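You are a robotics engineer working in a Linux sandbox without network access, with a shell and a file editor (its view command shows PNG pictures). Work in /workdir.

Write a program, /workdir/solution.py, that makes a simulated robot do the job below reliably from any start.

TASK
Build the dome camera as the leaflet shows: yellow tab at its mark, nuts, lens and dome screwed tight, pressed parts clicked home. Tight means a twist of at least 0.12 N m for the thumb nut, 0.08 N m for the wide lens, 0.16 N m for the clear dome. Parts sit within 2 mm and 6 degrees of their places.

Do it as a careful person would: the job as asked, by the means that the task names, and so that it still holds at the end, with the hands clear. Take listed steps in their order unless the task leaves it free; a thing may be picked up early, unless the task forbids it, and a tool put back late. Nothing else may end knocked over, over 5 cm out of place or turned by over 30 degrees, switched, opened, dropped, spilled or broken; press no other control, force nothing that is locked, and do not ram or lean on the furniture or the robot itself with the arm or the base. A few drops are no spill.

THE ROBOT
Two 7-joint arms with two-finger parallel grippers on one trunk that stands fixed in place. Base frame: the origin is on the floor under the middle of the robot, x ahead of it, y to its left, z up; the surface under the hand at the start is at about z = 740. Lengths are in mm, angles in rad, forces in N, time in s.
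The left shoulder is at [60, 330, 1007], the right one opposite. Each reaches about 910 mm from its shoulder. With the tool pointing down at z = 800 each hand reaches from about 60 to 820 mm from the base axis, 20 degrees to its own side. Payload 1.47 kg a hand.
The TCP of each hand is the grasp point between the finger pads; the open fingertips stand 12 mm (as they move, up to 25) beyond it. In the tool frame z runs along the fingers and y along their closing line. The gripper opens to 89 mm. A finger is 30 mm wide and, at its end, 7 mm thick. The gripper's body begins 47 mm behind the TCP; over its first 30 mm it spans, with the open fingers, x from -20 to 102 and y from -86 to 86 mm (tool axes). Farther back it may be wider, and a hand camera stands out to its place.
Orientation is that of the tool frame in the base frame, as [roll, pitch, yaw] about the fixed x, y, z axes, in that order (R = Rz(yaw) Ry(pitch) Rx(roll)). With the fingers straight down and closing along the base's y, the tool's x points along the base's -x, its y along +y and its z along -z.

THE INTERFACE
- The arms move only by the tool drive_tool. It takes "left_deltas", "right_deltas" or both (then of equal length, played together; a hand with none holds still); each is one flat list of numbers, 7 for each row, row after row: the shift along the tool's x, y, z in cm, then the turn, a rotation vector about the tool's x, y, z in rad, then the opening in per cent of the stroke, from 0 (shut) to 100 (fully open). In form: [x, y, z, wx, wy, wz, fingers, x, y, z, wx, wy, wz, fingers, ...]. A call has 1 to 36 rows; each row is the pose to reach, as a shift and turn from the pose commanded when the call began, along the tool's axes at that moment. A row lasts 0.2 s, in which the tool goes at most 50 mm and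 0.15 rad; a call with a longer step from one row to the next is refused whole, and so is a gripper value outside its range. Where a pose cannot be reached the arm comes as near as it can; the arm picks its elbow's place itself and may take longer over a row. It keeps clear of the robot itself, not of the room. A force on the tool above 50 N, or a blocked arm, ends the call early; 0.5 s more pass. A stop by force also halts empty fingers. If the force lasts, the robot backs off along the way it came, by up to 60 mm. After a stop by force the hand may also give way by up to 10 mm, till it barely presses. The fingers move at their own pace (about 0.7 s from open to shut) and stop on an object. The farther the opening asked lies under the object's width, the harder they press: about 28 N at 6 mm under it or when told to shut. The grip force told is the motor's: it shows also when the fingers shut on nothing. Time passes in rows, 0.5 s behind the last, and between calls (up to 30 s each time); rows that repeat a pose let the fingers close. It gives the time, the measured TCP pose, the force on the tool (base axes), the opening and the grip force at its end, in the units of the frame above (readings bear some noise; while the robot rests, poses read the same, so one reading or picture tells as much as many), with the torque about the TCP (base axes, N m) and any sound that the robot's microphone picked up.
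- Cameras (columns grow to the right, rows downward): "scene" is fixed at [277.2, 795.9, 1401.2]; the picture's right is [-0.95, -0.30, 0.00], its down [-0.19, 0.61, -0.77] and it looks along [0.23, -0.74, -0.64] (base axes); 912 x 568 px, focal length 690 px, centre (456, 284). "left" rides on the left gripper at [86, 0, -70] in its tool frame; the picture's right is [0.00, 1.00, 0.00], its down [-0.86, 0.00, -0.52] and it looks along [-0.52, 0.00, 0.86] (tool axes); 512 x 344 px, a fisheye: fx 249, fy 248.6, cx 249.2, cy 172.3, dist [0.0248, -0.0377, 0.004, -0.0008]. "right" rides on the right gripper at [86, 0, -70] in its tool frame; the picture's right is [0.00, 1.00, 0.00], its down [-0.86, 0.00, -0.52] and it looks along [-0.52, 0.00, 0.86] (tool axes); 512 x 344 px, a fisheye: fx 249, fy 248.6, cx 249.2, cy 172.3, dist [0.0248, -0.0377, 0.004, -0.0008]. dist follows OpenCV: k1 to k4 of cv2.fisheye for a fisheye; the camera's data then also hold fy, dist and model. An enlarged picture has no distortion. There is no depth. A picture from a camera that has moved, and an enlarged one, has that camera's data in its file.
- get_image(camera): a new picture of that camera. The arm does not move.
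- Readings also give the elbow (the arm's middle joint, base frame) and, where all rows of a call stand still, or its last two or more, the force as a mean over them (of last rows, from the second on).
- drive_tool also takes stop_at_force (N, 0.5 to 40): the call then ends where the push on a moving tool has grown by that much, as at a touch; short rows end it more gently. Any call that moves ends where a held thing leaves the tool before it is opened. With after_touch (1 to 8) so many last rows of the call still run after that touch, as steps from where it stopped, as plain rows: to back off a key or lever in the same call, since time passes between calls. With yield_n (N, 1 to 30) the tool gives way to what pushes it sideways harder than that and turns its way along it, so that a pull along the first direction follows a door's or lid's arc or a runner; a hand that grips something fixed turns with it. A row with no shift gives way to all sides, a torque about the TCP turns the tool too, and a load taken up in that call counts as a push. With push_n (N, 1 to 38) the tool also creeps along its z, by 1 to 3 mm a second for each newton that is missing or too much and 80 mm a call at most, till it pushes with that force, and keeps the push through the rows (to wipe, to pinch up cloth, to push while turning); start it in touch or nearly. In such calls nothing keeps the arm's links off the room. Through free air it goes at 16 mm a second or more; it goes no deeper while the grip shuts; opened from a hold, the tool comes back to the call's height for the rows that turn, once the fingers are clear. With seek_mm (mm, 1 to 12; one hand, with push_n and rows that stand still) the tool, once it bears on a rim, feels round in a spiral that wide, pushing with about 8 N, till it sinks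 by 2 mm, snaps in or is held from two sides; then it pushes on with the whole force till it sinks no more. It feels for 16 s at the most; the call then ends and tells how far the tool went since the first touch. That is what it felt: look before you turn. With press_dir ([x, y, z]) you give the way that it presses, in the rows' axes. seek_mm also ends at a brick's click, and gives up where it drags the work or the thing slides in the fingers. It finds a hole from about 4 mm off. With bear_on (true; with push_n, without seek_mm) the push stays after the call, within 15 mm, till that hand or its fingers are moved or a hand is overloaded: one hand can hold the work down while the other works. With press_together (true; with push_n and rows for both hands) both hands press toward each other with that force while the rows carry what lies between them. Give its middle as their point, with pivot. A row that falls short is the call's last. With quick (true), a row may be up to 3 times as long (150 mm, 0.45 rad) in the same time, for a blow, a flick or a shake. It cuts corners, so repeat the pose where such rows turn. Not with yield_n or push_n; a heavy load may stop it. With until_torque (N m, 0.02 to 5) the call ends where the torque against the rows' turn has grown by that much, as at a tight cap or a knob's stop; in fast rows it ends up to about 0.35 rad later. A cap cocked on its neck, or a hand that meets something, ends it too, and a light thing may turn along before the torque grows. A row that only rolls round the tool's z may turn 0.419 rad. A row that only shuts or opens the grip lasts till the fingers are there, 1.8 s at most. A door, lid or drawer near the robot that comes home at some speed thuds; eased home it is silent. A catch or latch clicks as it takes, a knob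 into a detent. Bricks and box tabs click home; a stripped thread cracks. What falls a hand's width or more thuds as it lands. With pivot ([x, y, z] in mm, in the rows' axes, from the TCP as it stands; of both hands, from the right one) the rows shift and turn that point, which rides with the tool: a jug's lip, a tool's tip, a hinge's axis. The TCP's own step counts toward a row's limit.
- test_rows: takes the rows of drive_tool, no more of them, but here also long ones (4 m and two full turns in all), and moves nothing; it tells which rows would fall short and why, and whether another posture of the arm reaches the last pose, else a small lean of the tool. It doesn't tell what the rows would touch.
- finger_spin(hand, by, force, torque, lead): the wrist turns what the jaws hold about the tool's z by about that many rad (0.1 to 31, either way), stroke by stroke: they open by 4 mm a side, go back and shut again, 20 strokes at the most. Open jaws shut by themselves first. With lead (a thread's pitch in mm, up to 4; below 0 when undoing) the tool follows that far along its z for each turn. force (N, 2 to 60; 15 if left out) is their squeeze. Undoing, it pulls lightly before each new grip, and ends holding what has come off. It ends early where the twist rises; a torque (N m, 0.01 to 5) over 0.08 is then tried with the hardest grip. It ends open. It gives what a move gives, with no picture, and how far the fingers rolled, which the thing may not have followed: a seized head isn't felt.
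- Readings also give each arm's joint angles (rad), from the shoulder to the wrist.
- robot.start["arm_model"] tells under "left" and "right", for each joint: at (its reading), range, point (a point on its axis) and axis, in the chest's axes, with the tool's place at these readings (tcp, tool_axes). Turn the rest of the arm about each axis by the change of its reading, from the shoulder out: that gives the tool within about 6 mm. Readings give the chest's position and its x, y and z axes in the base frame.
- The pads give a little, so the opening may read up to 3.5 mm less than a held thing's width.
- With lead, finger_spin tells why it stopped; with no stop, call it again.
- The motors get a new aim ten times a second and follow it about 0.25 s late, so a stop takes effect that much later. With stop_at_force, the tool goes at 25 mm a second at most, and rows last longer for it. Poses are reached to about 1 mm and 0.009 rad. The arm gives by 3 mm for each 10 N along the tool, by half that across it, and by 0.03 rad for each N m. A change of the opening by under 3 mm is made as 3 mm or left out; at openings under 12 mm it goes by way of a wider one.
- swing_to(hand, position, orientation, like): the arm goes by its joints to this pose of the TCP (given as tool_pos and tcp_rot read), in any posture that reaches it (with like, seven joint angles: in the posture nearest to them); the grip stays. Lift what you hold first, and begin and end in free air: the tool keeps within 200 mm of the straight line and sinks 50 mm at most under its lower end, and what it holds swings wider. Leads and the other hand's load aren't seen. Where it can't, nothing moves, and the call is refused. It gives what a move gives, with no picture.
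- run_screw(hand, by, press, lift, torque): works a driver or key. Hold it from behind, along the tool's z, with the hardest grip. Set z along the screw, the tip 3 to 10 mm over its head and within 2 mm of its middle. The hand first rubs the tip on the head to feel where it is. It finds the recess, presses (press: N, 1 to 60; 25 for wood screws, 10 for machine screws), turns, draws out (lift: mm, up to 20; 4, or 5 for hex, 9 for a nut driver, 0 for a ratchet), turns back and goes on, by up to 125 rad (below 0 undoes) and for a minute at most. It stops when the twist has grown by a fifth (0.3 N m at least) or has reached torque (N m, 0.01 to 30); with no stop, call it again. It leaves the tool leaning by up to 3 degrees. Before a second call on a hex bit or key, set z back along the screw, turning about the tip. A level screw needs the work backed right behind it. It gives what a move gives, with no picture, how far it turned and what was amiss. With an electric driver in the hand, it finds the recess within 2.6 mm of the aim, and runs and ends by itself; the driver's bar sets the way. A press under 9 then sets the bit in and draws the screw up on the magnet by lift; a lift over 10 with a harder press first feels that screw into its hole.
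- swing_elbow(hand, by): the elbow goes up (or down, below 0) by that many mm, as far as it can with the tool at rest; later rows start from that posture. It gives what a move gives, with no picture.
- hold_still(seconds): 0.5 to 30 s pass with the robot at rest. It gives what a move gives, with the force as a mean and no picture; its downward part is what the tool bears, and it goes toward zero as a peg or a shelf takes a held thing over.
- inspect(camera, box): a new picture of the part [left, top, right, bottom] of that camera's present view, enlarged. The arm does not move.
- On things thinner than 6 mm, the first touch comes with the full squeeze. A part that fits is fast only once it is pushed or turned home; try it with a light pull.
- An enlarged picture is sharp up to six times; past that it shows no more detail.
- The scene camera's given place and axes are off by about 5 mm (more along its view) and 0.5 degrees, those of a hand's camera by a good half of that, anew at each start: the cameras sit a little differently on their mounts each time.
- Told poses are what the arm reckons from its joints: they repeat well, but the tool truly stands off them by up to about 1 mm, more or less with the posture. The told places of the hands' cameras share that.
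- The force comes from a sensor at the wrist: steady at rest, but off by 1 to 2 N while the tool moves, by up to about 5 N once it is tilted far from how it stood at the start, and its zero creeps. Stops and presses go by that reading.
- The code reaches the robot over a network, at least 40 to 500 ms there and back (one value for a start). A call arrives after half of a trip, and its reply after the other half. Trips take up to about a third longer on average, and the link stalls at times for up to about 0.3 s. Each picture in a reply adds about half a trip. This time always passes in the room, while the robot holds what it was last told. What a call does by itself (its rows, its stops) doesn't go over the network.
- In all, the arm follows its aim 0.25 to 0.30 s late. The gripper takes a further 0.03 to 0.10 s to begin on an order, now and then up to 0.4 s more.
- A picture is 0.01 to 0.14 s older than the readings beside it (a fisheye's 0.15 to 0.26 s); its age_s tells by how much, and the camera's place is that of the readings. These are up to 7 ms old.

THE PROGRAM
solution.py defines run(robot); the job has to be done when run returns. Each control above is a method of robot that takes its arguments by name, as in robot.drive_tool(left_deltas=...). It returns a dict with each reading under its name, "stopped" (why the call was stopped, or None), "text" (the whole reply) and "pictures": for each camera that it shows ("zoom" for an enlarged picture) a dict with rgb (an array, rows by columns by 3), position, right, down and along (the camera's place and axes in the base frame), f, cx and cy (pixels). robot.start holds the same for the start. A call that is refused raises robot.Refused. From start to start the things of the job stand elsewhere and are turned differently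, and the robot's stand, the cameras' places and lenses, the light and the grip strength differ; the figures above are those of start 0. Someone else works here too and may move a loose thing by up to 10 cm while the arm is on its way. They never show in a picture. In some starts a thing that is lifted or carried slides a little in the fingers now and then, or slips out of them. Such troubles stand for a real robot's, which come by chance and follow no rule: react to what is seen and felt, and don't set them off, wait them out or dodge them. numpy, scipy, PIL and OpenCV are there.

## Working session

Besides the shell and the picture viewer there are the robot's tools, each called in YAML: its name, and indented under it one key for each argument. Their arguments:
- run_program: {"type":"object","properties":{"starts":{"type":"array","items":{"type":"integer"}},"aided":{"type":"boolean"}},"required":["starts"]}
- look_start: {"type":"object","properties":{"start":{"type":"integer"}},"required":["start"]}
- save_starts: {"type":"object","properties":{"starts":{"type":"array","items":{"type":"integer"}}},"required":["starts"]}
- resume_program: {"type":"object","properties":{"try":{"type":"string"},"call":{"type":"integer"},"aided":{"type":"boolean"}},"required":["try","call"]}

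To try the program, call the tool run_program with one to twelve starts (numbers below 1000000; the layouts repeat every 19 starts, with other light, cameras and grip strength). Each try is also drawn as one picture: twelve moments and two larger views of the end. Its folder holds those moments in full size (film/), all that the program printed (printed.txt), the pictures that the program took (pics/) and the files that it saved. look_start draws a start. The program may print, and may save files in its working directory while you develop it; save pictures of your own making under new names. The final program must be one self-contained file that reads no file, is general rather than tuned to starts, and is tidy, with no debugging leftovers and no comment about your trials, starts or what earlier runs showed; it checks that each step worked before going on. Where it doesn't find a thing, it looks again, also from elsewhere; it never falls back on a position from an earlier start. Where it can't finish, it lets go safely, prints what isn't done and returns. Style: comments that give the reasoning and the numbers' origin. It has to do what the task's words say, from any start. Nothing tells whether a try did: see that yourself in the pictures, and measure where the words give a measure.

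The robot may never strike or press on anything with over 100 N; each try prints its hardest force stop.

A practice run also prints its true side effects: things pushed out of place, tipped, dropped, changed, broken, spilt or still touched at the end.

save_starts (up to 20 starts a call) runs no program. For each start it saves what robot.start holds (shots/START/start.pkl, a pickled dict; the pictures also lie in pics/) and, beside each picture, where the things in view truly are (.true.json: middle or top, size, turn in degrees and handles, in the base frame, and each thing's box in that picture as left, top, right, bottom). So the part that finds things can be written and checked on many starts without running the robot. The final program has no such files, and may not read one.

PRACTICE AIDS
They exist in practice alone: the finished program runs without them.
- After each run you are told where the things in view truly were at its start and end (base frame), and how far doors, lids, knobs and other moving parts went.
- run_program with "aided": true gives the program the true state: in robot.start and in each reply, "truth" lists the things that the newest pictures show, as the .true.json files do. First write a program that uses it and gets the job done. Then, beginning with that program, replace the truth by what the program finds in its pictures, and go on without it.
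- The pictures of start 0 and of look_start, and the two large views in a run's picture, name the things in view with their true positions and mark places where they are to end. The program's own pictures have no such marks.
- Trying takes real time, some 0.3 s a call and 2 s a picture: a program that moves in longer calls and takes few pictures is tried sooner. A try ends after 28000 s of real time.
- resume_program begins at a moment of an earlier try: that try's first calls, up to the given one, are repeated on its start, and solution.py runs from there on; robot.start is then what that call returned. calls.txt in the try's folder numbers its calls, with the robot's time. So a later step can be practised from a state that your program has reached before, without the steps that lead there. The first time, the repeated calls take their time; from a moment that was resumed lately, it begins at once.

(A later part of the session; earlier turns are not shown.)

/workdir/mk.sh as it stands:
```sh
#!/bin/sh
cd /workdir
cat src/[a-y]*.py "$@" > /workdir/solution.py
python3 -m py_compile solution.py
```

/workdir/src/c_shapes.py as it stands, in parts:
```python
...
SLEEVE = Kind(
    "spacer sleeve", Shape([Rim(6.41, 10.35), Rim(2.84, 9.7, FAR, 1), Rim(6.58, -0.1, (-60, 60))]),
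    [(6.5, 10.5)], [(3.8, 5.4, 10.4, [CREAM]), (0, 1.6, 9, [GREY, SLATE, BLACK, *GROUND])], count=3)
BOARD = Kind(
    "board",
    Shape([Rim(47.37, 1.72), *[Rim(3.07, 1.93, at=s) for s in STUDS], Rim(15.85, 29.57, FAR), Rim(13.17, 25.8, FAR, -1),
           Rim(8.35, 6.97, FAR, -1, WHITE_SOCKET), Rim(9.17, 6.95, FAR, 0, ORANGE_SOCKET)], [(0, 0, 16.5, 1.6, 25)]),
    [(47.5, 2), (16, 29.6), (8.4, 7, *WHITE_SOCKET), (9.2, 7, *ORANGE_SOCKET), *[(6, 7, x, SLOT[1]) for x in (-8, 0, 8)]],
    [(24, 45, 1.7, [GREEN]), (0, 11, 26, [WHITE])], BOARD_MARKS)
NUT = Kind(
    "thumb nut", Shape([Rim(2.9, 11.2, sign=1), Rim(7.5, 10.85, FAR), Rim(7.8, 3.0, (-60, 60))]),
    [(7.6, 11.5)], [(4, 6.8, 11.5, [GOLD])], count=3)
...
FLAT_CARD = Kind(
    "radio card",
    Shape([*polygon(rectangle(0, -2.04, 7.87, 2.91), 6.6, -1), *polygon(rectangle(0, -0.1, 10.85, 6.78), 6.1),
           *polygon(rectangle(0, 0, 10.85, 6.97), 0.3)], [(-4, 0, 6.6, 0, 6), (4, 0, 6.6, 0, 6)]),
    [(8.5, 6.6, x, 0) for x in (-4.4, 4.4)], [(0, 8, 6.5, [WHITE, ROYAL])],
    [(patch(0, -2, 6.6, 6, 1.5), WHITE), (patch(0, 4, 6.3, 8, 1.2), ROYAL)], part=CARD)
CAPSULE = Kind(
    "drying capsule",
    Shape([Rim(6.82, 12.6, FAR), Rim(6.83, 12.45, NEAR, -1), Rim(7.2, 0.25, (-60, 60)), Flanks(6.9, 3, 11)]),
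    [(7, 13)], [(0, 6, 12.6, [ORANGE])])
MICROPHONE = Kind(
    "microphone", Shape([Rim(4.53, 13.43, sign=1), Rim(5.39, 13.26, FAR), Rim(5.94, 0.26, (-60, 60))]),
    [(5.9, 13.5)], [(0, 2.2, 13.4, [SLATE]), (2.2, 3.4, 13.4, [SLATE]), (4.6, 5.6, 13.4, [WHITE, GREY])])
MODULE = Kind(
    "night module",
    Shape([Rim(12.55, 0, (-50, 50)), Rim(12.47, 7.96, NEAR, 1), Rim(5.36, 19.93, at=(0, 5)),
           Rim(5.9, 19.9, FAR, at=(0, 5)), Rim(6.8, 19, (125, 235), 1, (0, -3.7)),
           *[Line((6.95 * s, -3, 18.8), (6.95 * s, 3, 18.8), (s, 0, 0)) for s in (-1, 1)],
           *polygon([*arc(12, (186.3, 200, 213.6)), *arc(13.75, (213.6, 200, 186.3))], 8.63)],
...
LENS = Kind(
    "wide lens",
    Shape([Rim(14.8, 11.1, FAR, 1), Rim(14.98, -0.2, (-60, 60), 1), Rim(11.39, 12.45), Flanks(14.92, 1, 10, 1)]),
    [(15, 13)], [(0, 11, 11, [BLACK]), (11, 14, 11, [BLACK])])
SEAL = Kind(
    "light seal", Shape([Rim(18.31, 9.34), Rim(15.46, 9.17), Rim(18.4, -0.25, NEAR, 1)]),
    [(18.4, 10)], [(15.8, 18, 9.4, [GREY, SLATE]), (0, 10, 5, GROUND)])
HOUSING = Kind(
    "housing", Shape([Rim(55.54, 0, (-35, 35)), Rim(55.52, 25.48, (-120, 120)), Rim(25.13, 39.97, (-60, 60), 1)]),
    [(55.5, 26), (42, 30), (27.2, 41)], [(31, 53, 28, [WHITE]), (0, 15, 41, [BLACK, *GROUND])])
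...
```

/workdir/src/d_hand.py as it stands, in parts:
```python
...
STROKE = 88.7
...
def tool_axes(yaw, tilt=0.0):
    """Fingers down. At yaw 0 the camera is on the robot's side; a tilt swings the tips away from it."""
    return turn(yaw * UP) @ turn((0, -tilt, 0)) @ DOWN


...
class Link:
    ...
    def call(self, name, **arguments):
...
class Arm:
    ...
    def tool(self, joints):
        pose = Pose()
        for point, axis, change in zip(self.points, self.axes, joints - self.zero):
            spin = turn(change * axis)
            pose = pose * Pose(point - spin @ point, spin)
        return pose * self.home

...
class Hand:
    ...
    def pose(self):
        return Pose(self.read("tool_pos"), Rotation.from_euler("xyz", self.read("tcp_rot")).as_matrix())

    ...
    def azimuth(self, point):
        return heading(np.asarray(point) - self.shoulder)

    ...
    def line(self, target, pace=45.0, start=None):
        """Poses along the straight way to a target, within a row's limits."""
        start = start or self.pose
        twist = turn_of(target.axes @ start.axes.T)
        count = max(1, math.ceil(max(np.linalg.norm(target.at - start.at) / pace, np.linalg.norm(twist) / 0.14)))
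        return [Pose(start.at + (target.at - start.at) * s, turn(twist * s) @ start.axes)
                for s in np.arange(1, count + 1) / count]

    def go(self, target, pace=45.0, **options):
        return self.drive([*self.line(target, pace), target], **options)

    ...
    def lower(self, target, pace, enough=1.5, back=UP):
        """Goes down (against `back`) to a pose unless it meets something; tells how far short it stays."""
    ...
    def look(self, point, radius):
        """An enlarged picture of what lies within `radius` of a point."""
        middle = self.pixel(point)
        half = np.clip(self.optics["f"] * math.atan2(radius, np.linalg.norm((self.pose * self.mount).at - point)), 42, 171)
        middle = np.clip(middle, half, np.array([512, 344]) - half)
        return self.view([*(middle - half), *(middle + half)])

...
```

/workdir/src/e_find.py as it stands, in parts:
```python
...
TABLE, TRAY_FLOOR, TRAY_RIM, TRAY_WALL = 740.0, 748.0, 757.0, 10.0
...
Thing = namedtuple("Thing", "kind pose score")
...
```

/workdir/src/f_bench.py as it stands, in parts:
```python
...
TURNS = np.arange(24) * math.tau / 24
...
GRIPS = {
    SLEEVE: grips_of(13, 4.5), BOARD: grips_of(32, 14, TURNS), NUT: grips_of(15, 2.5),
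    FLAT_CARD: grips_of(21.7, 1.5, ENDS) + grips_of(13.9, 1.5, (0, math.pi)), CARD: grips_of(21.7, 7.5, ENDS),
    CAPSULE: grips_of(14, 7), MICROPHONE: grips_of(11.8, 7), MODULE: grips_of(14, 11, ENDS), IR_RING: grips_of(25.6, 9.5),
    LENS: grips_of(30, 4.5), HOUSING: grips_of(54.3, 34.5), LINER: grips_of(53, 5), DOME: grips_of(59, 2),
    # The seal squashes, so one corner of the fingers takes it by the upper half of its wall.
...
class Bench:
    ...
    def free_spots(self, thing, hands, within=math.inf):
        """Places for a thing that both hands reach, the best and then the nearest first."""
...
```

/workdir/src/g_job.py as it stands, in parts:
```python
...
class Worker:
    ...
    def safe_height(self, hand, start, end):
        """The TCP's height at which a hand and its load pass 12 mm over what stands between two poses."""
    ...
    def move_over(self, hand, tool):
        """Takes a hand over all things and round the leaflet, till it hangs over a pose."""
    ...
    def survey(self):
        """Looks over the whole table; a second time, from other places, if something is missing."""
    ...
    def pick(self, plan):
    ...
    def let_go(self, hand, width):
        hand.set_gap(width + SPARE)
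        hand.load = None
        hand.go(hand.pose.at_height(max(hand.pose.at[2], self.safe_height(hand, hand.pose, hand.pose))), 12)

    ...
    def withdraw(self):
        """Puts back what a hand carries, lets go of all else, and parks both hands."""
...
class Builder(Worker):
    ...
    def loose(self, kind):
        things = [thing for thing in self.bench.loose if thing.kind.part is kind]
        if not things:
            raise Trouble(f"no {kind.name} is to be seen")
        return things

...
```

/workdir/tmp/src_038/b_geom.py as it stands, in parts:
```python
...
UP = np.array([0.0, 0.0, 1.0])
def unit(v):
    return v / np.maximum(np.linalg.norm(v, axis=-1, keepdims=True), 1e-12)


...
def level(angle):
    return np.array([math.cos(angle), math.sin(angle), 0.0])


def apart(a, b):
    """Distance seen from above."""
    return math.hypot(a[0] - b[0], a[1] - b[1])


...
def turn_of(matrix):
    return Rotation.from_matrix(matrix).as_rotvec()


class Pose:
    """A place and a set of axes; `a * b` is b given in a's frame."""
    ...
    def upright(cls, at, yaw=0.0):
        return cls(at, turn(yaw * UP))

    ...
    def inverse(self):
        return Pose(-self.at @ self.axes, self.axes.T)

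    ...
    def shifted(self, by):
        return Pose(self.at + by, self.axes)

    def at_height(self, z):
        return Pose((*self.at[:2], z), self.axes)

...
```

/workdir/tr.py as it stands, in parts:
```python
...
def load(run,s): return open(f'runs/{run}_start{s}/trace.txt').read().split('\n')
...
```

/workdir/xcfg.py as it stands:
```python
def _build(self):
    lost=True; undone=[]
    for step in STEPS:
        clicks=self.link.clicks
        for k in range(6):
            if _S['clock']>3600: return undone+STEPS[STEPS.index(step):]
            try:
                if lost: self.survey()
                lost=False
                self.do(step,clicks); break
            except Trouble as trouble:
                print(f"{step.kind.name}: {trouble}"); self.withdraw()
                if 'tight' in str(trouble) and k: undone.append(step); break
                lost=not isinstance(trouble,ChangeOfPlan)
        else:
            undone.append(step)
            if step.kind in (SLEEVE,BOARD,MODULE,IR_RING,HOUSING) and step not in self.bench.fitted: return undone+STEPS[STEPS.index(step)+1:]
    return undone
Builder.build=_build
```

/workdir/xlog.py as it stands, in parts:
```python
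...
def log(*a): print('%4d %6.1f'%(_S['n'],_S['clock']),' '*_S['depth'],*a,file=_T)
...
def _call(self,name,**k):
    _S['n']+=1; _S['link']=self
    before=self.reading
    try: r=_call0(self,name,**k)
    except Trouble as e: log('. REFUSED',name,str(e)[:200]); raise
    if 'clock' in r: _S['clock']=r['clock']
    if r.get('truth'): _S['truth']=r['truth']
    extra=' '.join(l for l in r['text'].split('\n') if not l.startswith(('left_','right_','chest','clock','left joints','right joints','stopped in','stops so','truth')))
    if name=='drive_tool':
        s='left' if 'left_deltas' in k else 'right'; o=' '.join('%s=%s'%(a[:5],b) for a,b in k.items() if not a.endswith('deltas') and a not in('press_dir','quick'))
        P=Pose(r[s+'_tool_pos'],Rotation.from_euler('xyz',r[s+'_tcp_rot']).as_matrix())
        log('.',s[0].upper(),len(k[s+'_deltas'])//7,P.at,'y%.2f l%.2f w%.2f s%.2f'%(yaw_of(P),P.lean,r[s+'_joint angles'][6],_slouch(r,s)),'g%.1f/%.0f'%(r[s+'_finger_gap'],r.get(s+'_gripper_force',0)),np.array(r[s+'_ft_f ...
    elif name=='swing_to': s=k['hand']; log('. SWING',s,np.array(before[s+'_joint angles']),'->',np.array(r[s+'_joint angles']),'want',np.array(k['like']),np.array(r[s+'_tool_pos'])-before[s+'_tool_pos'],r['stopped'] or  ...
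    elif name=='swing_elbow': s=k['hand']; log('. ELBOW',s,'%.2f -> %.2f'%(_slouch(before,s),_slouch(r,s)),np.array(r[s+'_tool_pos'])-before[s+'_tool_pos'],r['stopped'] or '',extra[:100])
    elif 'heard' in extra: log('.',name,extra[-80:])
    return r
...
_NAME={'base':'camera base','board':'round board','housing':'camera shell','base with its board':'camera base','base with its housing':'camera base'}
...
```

```bash
cd /workdir && grep -H "END real" runs/03[6-8]*/trace.txt | sed 's/runs.//; s/.trace.txt//; s/  */ /g'; ls -l --time-style=full-iso runs/038_start47/ | head -12; ./mk.sh xlog.py xcfg.py && cp -r src tmp/src_042 && echo built
```

```text
036_start39:1236 2389.2 END real 5515 cpu 162
036_start40:1493 2392.0 END real 6029 cpu 122
036_start41:1429 2522.1 END real 5912 cpu 278
036_start42:1101 2357.6 END real 7400 cpu 75
036_start43:1304 2559.4 END real 7189 cpu 149
036_start44: 304 711.7 END real 1177 cpu 190
036_start45:1527 2530.6 END real 6834 cpu 149
036_start46:1272 2253.8 END real 7560 cpu 109
038_start47:1340 2565.5 END real 7867 cpu 225
038_start48:1285 2392.8 END real 7102 cpu 160
038_start49:1356 2657.3 END real 8044 cpu 224
038_start50:1167 2277.4 END real 6240 cpu 208
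038_start51:1120 2094.5 END real 5830 cpu 173
038_start52:1109 2197.2 END real 6645 cpu 154
038_start53:1120 2466.5 END real 6651 cpu 186
038_start54:1504 2640.8 END real 5279 cpu 369
total 2320
-rw-r--r-- 1 agent agent   31133 1970-01-01 00:00:00.000000000 +0000 calls.txt
drwxr-xr-x 2 agent agent    4096 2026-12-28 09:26:00.660488770 +0000 film
-rw-r--r-- 1 agent agent 1497035 1970-01-01 00:00:00.000000000 +0000 film.png
drwxr-xr-x 2 agent agent   20480 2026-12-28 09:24:11.951716725 +0000 pics
-rw-r--r-- 1 agent agent     559 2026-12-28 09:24:20.728493258 +0000 printed.txt
-rw-r--r-- 1 agent agent   96867 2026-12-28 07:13:12.670108133 +0000 solution.py
-rw-r--r-- 1 agent agent  163530 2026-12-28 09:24:20.728493258 +0000 trace.txt
-rw-r--r-- 1 agent agent  544035 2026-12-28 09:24:11.964493652 +0000 views.jsonl
built
```

```bash
cd /workdir && cat > e19.py <<'E'
def _tru(name,near):
    c=[t for t in _S['truth'] if t['name']==name and 'centre' in t]
    return min(c,key=lambda t:apart(t['centre'],near)) if c else None
def lay(b):
    bench=b.bench
    for k,kind in enumerate((SLEEVE,NUT,CAPSULE,MICROPHONE,MODULE,NUT)):
        try:
            thing=b.loose(kind)[0]
            spots=bench.free_spots(thing,b.hands); spot=next((s for s in spots if s[0]>470 and s[2]==(TABLE if k%2 else TRAY_FLOOR)),spots[0])
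            hand=min(b.hands,key=lambda h:apart(h.shoulder,thing.pose.at)); yaw=hand.azimuth(spot)+math.pi
            plan=bench.plan(thing,[Pose.upright(spot,y) for y in TURNS],[hand],[g for g in GRIPS[kind] if g.held.lean<0.1])
            b.pick(plan); w=hand.load.width
            b.move_over(hand,Pose(spot,tool_axes(yaw)))
            axes=tool_axes(yaw,-1.1); tool=Pose(spot+24*UP-25*axes[:,2],axes)
            hand.go(tool.shifted(50*UP)); hand.lower(tool,5); b.let_go(hand,w)
            at=spot
            for i,dy in enumerate((0,0,1.6,-1.6,2.9)):
                y=yaw+dy*hand.outward
                hand.opening=60
                b.move_over(hand,Pose(at*(1,1,0)+(850 if i==0 else 827)*UP+25*level(y),tool_axes(y)))
                v=hand.look(at+5*UP,70 if i==0 else 26)
                t=_tru(_NAME.get(kind.name,kind.name),at); log('LAID',kind.name,v.n,t)
                if t: at=np.array([*t['centre'][:2],at[2]])
            bench.loose.append(Thing(HOUSING if 0 else LENS,Pose(at),1))
        except Trouble as e:
            log('TROUBLE',e); b.withdraw()
    b.survey()
def drops(b):
    bench=b.bench; rng=np.random.default_rng(int(os.getcwd()[-2:]))
    for thing in sorted(bench.loose,key=lambda t:t.kind.radius):
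        kind=thing.kind
        if kind in (SEAL,FLAT_CARD,HOUSING,BOARD): continue
        try:
            plan=bench.plan(thing,[Pose.upright((520,0,800),y) for y in TURNS],b.hands,GRIPS[kind]); hand=plan.hand
            b.pick(plan); w=hand.load.width
            start=hand.pose; end=start.shifted(unit((bench.work.at-start.at)*(1,1,0))*min(170,apart(start.at,bench.work.at)-85)); z=max(b.safe_height(hand,start,end),start.at[2]+40)
            poses=[*hand.line(start.at_height(z),14),*hand.line(end.at_height(z),24,start.at_height(z))]
            k=rng.integers(4,max(5,len(poses)-1)); back=start.inverse(); rows=[]
            for i,p in enumerate(poses):
                s=back*p; rows+=[*(s.at/10),*turn_of(s.axes),0 if i<k-2 else 100*(w+10)/STROKE]
            b.link.call('drive_tool',**{hand.side+'_deltas':[float(x) for x in rows]}); hand.load=None; hand.opening=w+10
            at=poses[min(k,len(poses)-1)].at
            b.move_over(hand,Pose(at*(1,1,0)+860*UP,hand.pose.axes))
            v=hand.look(at*(1,1,0)+745*UP,90); t=_tru(_NAME.get(kind.name,kind.name),at); log('DROPPED',kind.name,v.n,t)
            if t: bench.loose.append(Thing(kind,Pose((*t['centre'][:2],748)),1))
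        except Trouble as e:
            log('TROUBLE',e); b.withdraw()
    b.survey()
def run(robot):
    b=Builder(robot)
    try:
        b.survey()
        (lay if os.getcwd()[-2:] in ('20','22') else drops)(b)
    except Exception as e: log(traceback.format_exc()); print('CRASH',repr(e))
    log('END')
E
./mk.sh xlog.py e19.py && cat tmp/o1.txt | cut -c1-150
```

```text
033 21 [] card -0 (0.80); module -1 (0.71); board -1 (0.72); base 0 (1.00); lowest spacer sleeve 0.56
033 29 [] card -1 (0.74); module 1 (0.68); board 0 (0.60); base -0 (1.00); lowest board 0.60
033 31 [] card 0 (0.74); module 2 (0.63); round board OFF 5; base -1 (1.00); lowest board 0.33
033 33 [] card -0 (0.76); board -0 (0.70); module -0 (0.55); base -0 (1.00); lowest night module 0.55
```

run_program:
  starts: [20,22,21,29,30,31]
  aided: true

```text
start 20: the program ran to its end; ended at 654 s after 319 calls; force stops 0; side effects: none; picture: runs/042_start20/film.png
truly, at the start (base frame, mm): camera base middle [586.0, -43.0, 752.0], turned -1.0 degrees; spacer sleeve middle [709.0, 426.0, 745.0], turned 154.0 degrees; spacer sleeve middle [670.0, -84.0, 745.0], turned -105.0 degrees; spacer sleeve middle [580.0, 199.0, 753.0], turned 70.0 degrees; round board middle [667.0, 303.0, 763.0], turned 63.0 degrees; drying capsule middle [715.0, -36.0, 747.0], turned -45.0 degrees; light seal middle [411.0, -247.0, 745.0], turned -98.0 degrees; dome liner middle [449.0, -50.0, 752.0], turned 105.0 degrees; thumb nut middle [623.0, 153.0, 754.0], turned -1.0 degrees; thumb nut middle [548.0, 185.0, 754.0], turned -90.0 degrees; thumb nut middle [651.0, 202.0, 754.0], turned -73.0 degrees; microphone middle [488.0, 428.0, 747.0], turned 12.0 degrees; radio card middle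 [462.0, 33.0, 743.0], turned 54.0 degrees; night module middle [718.0, 152.0, 758.0], turned 25.0 degrees; infrared ring middle [597.0, -200.0, 755.0], turned -120.0 degrees; wide lens middle [492.0, -225.0, 754.0], turned 106.0 degrees
truly, at the end (base frame, mm): camera base middle [586.0, -43.0, 752.0], turned -1.0 degrees; spacer sleeve middle [709.0, 426.0, 745.0], turned 154.0 degrees; spacer sleeve middle [670.0, -84.0, 745.0], turned -105.0 degrees; spacer sleeve middle [484.0, 133.0, 754.0], turned -106.0 degrees; round board middle [667.0, 303.0, 763.0], turned 63.0 degrees; drying capsule middle [519.0, 119.0, 755.0], turned -35.0 degrees; light seal middle [411.0, -247.0, 745.0], turned -98.0 degrees; dome liner middle [449.0, -50.0, 752.0], turned 105.0 degrees; thumb nut middle [533.0, 40.0, 747.0], turned 57.0 degrees; thumb nut middle [498.0, -84.0, 747.0], turned -132.0 degrees; thumb nut middle [651.0, 202.0, 754.0], turned -73.0 degrees; microphone middle [496.0, 3.0, 746.0], turned 53.0 degrees; radio card middle [462.0, 33.0, 743.0], turned 54.0 degrees; night module middle [472.0, 188.0, 760.0], turned -93.0 degrees; infrared ring middle [597.0, -200.0, 755.0], turned -120.0 degrees; wide lens middle [492.0, -225.0, 754.0], turned 106.0 degrees

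start 22: the program ran to its end; ended at 518 s after 258 calls; force stops 0; side effects: none; picture: runs/042_start22/film.png
truly, at the start (base frame, mm): camera base middle [577.0, -60.0, 752.0], turned 17.0 degrees; spacer sleeve middle [413.0, 79.0, 745.0], turned -15.0 degrees; spacer sleeve middle [461.0, 87.0, 753.0], turned 44.0 degrees; spacer sleeve middle [624.0, 291.0, 753.0], turned -169.0 degrees; round board middle [662.0, 199.0, 763.0], turned 34.0 degrees; drying capsule middle [525.0, 367.0, 747.0], turned -18.0 degrees; light seal middle [430.0, -76.0, 745.0], turned 42.0 degrees; dome liner middle [565.0, -399.0, 760.0], turned 57.0 degrees; thumb nut middle [668.0, 97.0, 754.0], turned 121.0 degrees; thumb nut middle [546.0, 149.0, 754.0], turned 171.0 degrees; thumb nut middle [561.0, 183.0, 754.0], turned 149.0 degrees; microphone middle [412.0, -19.0, 747.0], turned 100.0 degrees; radio card middle [413.0, 232.0, 743.0], turned -135.0 degrees; night module middle [563.0, 239.0, 758.0], turned -178.0 degrees; infrared ring middle [412.0, -242.0, 747.0], turned 108.0 degrees; wide lens middle [415.0, -349.0, 746.0], turned -121.0 degrees
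truly, at the end (base frame, mm): camera base middle [577.0, -60.0, 752.0], turned 17.0 degrees; spacer sleeve middle [413.0, 79.0, 745.0], turned -15.0 degrees; spacer sleeve middle [461.0, 87.0, 753.0], turned 44.0 degrees; spacer sleeve middle [482.0, 129.0, 754.0], turned -121.0 degrees; round board middle [662.0, 199.0, 763.0], turned 34.0 degrees; drying capsule middle [524.0, 85.0, 755.0], turned 112.0 degrees; light seal middle [430.0, -76.0, 745.0], turned 42.0 degrees; dome liner middle [565.0, -399.0, 760.0], turned 57.0 degrees; thumb nut middle [668.0, 97.0, 754.0], turned 121.0 degrees; thumb nut middle [473.0, -156.0, 747.0], turned -135.0 degrees; thumb nut middle [487.0, -6.0, 747.0], turned -133.0 degrees; microphone middle [484.0, -94.0, 746.0], turned 117.0 degrees; radio card middle [413.0, 232.0, 743.0], turned -135.0 degrees; night module middle [483.0, 185.0, 758.0], turned -163.0 degrees; infrared ring middle [412.0, -242.0, 747.0], turned 108.0 degrees; wide lens middle [415.0, -349.0, 746.0], turned -121.0 degrees

start 21: the program ran to its end; ended at 475 s after 236 calls; force stops 0; side effects: none; picture: runs/042_start21/film.png
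truly, at the start (base frame, mm): camera base middle [517.0, 21.0, 752.0], turned -90.0 degrees; spacer sleeve middle [598.0, 31.0, 745.0], turned 163.0 degrees; spacer sleeve middle [480.0, 163.0, 753.0], turned 140.0 degrees; spacer sleeve middle [530.0, 402.0, 753.0], turned -23.0 degrees; round board middle [503.0, 309.0, 763.0], turned -103.0 degrees; drying capsule middle [384.0, 261.0, 755.0], turned -103.0 degrees; light seal middle [247.0, -44.0, 745.0], turned 104.0 degrees; dome liner middle [359.0, -284.0, 760.0], turned -72.0 degrees; thumb nut middle [418.0, 38.0, 746.0], turned 147.0 degrees; thumb nut middle [507.0, 215.0, 754.0], turned -176.0 degrees; thumb nut middle [417.0, 294.0, 754.0], turned -90.0 degrees; microphone middle [282.0, 406.0, 747.0], turned 66.0 degrees; radio card middle [371.0, 14.0, 743.0], turned -148.0 degrees; night module middle [396.0, 86.0, 750.0], turned -44.0 degrees; infrared ring middle [299.0, 42.0, 747.0], turned 23.0 degrees; wide lens middle [256.0, -210.0, 746.0], turned -28.0 degrees
truly, at the end (base frame, mm):

start 29: the program ran to its end; ended at 407 s after 226 calls; force stops 0; side effects: none; picture: runs/042_start29/film.png
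truly, at the start (base frame, mm): camera base middle [551.0, 22.0, 752.0], turned -74.0 degrees; spacer sleeve middle [630.0, 123.0, 745.0], turned -90.0 degrees; spacer sleeve middle [421.0, 126.0, 745.0], turned 109.0 degrees; spacer sleeve middle [420.0, 61.0, 745.0], turned -102.0 degrees; round board middle [539.0, 406.0, 763.0], turned -43.0 degrees; drying capsule middle [397.0, 236.0, 755.0], turned 21.0 degrees; light seal middle [305.0, -174.0, 745.0], turned -150.0 degrees; dome liner middle [492.0, -163.0, 760.0], turned -112.0 degrees; thumb nut middle [492.0, 235.0, 754.0], turned 116.0 degrees; thumb nut middle [496.0, 297.0, 754.0], turned 120.0 degrees; thumb nut middle [430.0, 345.0, 754.0], turned -160.0 degrees; microphone middle [375.0, 454.0, 755.0], turned -79.0 degrees; radio card middle [357.0, 90.0, 743.0], turned 121.0 degrees; night module middle [531.0, 214.0, 758.0], turned -77.0 degrees; infrared ring middle [433.0, 6.0, 747.0], turned 82.0 degrees; wide lens middle [378.0, -210.0, 754.0], turned -178.0 degrees
truly, at the end (base frame, mm): camera base middle [551.0, 22.0, 752.0], turned -74.0 degrees; spacer sleeve middle [630.0, 123.0, 745.0], turned -106.0 degrees; spacer sleeve middle [420.0, 127.0, 745.0], turned 127.0 degrees; spacer sleeve middle [428.0, 68.0, 746.0], turned -53.0 degrees; round board middle [539.0, 406.0, 763.0], turned -43.0 degrees; drying capsule middle [415.0, 209.0, 755.0], turned -2.0 degrees; light seal middle [305.0, -174.0, 745.0], turned -150.0 degrees; dome liner middle [492.0, -163.0, 760.0], turned -110.0 degrees; thumb nut middle [509.0, 208.0, 755.0], turned 56.0 degrees; thumb nut middle [507.0, 292.0, 755.0], turned 73.0 degrees; thumb nut middle [411.0, 428.0, 754.0], turned -163.0 degrees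; microphone middle [407.0, 375.0, 755.0], turned -70.0 degrees; radio card middle [357.0, 90.0, 743.0], turned 121.0 degrees; night module middle [533.0, 210.0, 758.0], turned -77.0 degrees; infrared ring middle [433.0, 6.0, 747.0], turned 85.0 degrees; wide lens middle [406.0, -169.0, 754.0], turned -176.0 degrees

start 30: the program ran to its end; ended at 481 s after 229 calls; force stops 0; side effects: none; picture: runs/042_start30/film.png
truly, at the start (base frame, mm): camera base middle [511.0, 86.0, 752.0], turned 7.0 degrees; spacer sleeve middle [305.0, 269.0, 745.0], turned 15.0 degrees; spacer sleeve middle [423.0, 130.0, 745.0], turned -21.0 degrees; spacer sleeve middle [433.0, 551.0, 745.0], turned 158.0 degrees; round board middle [549.0, 360.0, 763.0], turned -156.0 degrees; drying capsule middle [441.0, 304.0, 755.0], turned 149.0 degrees; light seal middle [325.0, -202.0, 745.0], turned -136.0 degrees; dome liner middle [522.0, -84.0, 760.0], turned -25.0 degrees; thumb nut middle [519.0, 175.0, 746.0], turned -151.0 degrees; thumb nut middle [415.0, 267.0, 754.0], turned 75.0 degrees; thumb nut middle [428.0, 372.0, 754.0], turned -161.0 degrees; microphone middle [312.0, 435.0, 747.0], turned 42.0 degrees; radio card middle [490.0, 446.0, 751.0], turned -166.0 degrees; night module middle [488.0, 232.0, 758.0], turned -70.0 degrees; infrared ring middle [345.0, 89.0, 747.0], turned -43.0 degrees; wide lens middle [387.0, -139.0, 754.0], turned -6.0 degrees
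truly, at the end (base frame, mm): camera base middle [511.0, 86.0, 752.0], turned 7.0 degrees; spacer sleeve middle [350.0, 228.0, 762.0], turned 15.0 degrees; spacer sleeve middle [422.0, 130.0, 745.0], turned -7.0 degrees; spacer sleeve middle [438.0, 561.0, 746.0], turned -168.0 degrees; round board middle [549.0, 360.0, 763.0], turned -156.0 degrees; drying capsule middle [440.0, 303.0, 755.0], turned 149.0 degrees; light seal middle [325.0, -202.0, 745.0], turned -136.0 degrees; dome liner middle [521.0, -85.0, 760.0], turned -24.0 degrees; thumb nut middle [519.0, 174.0, 746.0], turned -173.0 degrees; thumb nut middle [403.0, 261.0, 755.0], turned 97.0 degrees; thumb nut middle [427.0, 373.0, 754.0], turned -177.0 degrees; microphone middle [316.0, 437.0, 749.0], turned 44.0 degrees; radio card middle [490.0, 446.0, 751.0], turned -166.0 degrees; night module middle [488.0, 231.0, 758.0], turned -70.0 degrees; infrared ring middle [347.0, 88.0, 747.0], turned -47.0 degrees; wide lens middle [411.0, -97.0, 754.0], turned -1.0 degrees

start 31: the program ran to its end; ended at 423 s after 223 calls; force stops 0; side effects: none; picture: runs/042_start31/film.png
truly, at the start (base frame, mm): camera base middle [603.0, 25.0, 752.0], turned -179.0 degrees; spacer sleeve middle [469.0, -1.0, 745.0], turned -84.0 degrees; spacer sleeve middle [467.0, 267.0, 745.0], turned -120.0 degrees; spacer sleeve middle [598.0, 312.0, 753.0], turned 168.0 degrees; round board middle [767.0, 242.0, 763.0], turned -157.0 degrees; drying capsule middle [579.0, 247.0, 755.0], turned 101.0 degrees; light seal middle [544.0, -425.0, 753.0], turned -39.0 degrees; dome liner middle [535.0, -90.0, 752.0], turned -2.0 degrees; thumb nut middle [674.0, 169.0, 754.0], turned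 -163.0 degrees; thumb nut middle [657.0, 200.0, 754.0], turned -91.0 degrees; thumb nut middle [634.0, 303.0, 754.0], turned -144.0 degrees; microphone middle [576.0, 203.0, 755.0], turned 86.0 degrees; radio card middle [542.0, 366.0, 751.0], turned -80.0 degrees; night module middle [472.0, 223.0, 750.0], turned 170.0 degrees; infrared ring middle [465.0, -153.0, 747.0], turned -86.0 degrees; wide lens middle [566.0, -317.0, 754.0], turned -88.0 degrees
truly, at the end (base frame, mm): camera base middle [603.0, 25.0, 752.0], turned -179.0 degrees; spacer sleeve middle [469.0, 0.0, 745.0], turned -78.0 degrees; spacer sleeve middle [506.0, 178.0, 746.0], turned 138.0 degrees; spacer sleeve middle [593.0, 277.0, 753.0], turned 144.0 degrees; round board middle [767.0, 242.0, 763.0], turned -157.0 degrees; drying capsule middle [579.0, 247.0, 755.0], turned 101.0 degrees; light seal middle [544.0, -425.0, 753.0], turned -39.0 degrees; dome liner middle [535.0, -90.0, 752.0], turned -2.0 degrees; thumb nut middle [613.0, 173.0, 754.0], turned -179.0 degrees; thumb nut middle [657.0, 199.0, 754.0], turned -91.0 degrees; thumb nut middle [629.0, 258.0, 754.0], turned -157.0 degrees; microphone middle [576.0, 202.0, 755.0], turned 86.0 degrees; radio card middle [542.0, 366.0, 751.0], turned -80.0 degrees; night module middle [475.0, 222.0, 750.0], turned 170.0 degrees; infrared ring middle [466.0, -150.0, 747.0], turned -84.0 degrees; wide lens middle [569.0, -300.0, 754.0], turned -88.0 degrees
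```

```bash
cd /workdir && ls && wc -l src/* && cat mk.sh && cat xcfg.py
```

```text
__pycache__
ba.py
dev.py
e1.py
e10.py
e11.py
e12.py
e13.py
e14.py
e15.py
e16.py
e17.py
e18.py
e19.py
e2.py
e3.py
e4.py
e5.py
e6.py
e7.py
e8.py
e9.py
ed.py
lib.py
mk.sh
mock.py
mont.py
p1.py
p2.py
pics
pr.py
rd.py
res.sh
runs
shots
solution.py
src
start0
sv.py
t1.py
t10.py
t11.py
t12.py
t13.py
t14.py
t15.py
t16.py
t17.py
t18.py
t19.py
t2.py
t20.py
t21.py
t22.py
t23.py
t24.py
t25.py
t26.py
t27.py
t28.py
t29.py
t3.py
t30.py
t31.py
t32.py
t33.py
t34.py
t35.py
t36.py
t37.py
t38.py
t39.py
t4.py
t40.py
t41.py
t5.py
t6.py
t7.py
t8.py
t9.py
tmp
tools.py
tr.py
tv.py
tw.py
xcfg.py
xdev.py
xexp.py
xlog.py
xres.py
   12 src/a_head.py
  345 src/b_geom.py
  160 src/c_shapes.py
  338 src/d_hand.py
  191 src/e_find.py
  203 src/f_bench.py
  573 src/g_job.py
 1822 total
#!/bin/sh
cd /workdir
cat src/[a-y]*.py "$@" > /workdir/solution.py
python3 -m py_compile solution.py
def _build(self):
    lost=True; undone=[]
    for step in STEPS:
        clicks=self.link.clicks
        for k in range(6):
            if _S['clock']>3600: return undone+STEPS[STEPS.index(step):]
            try:
                if lost: self.survey()
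                lost=False
                self.do(step,clicks); break
            except Trouble as trouble:
                print(f"{step.kind.name}: {trouble}"); self.withdraw()
                if 'tight' in str(trouble) and k: undone.append(step); break
                lost=not isinstance(trouble,ChangeOfPlan)
        else:
            undone.append(step)
            if step.kind in (SLEEVE,BOARD,MODULE,IR_RING,HOUSING) and step not in self.bench.fitted: return undone+STEPS[STEPS.index(step)+1:]
    return undone
Builder.build=_build
```

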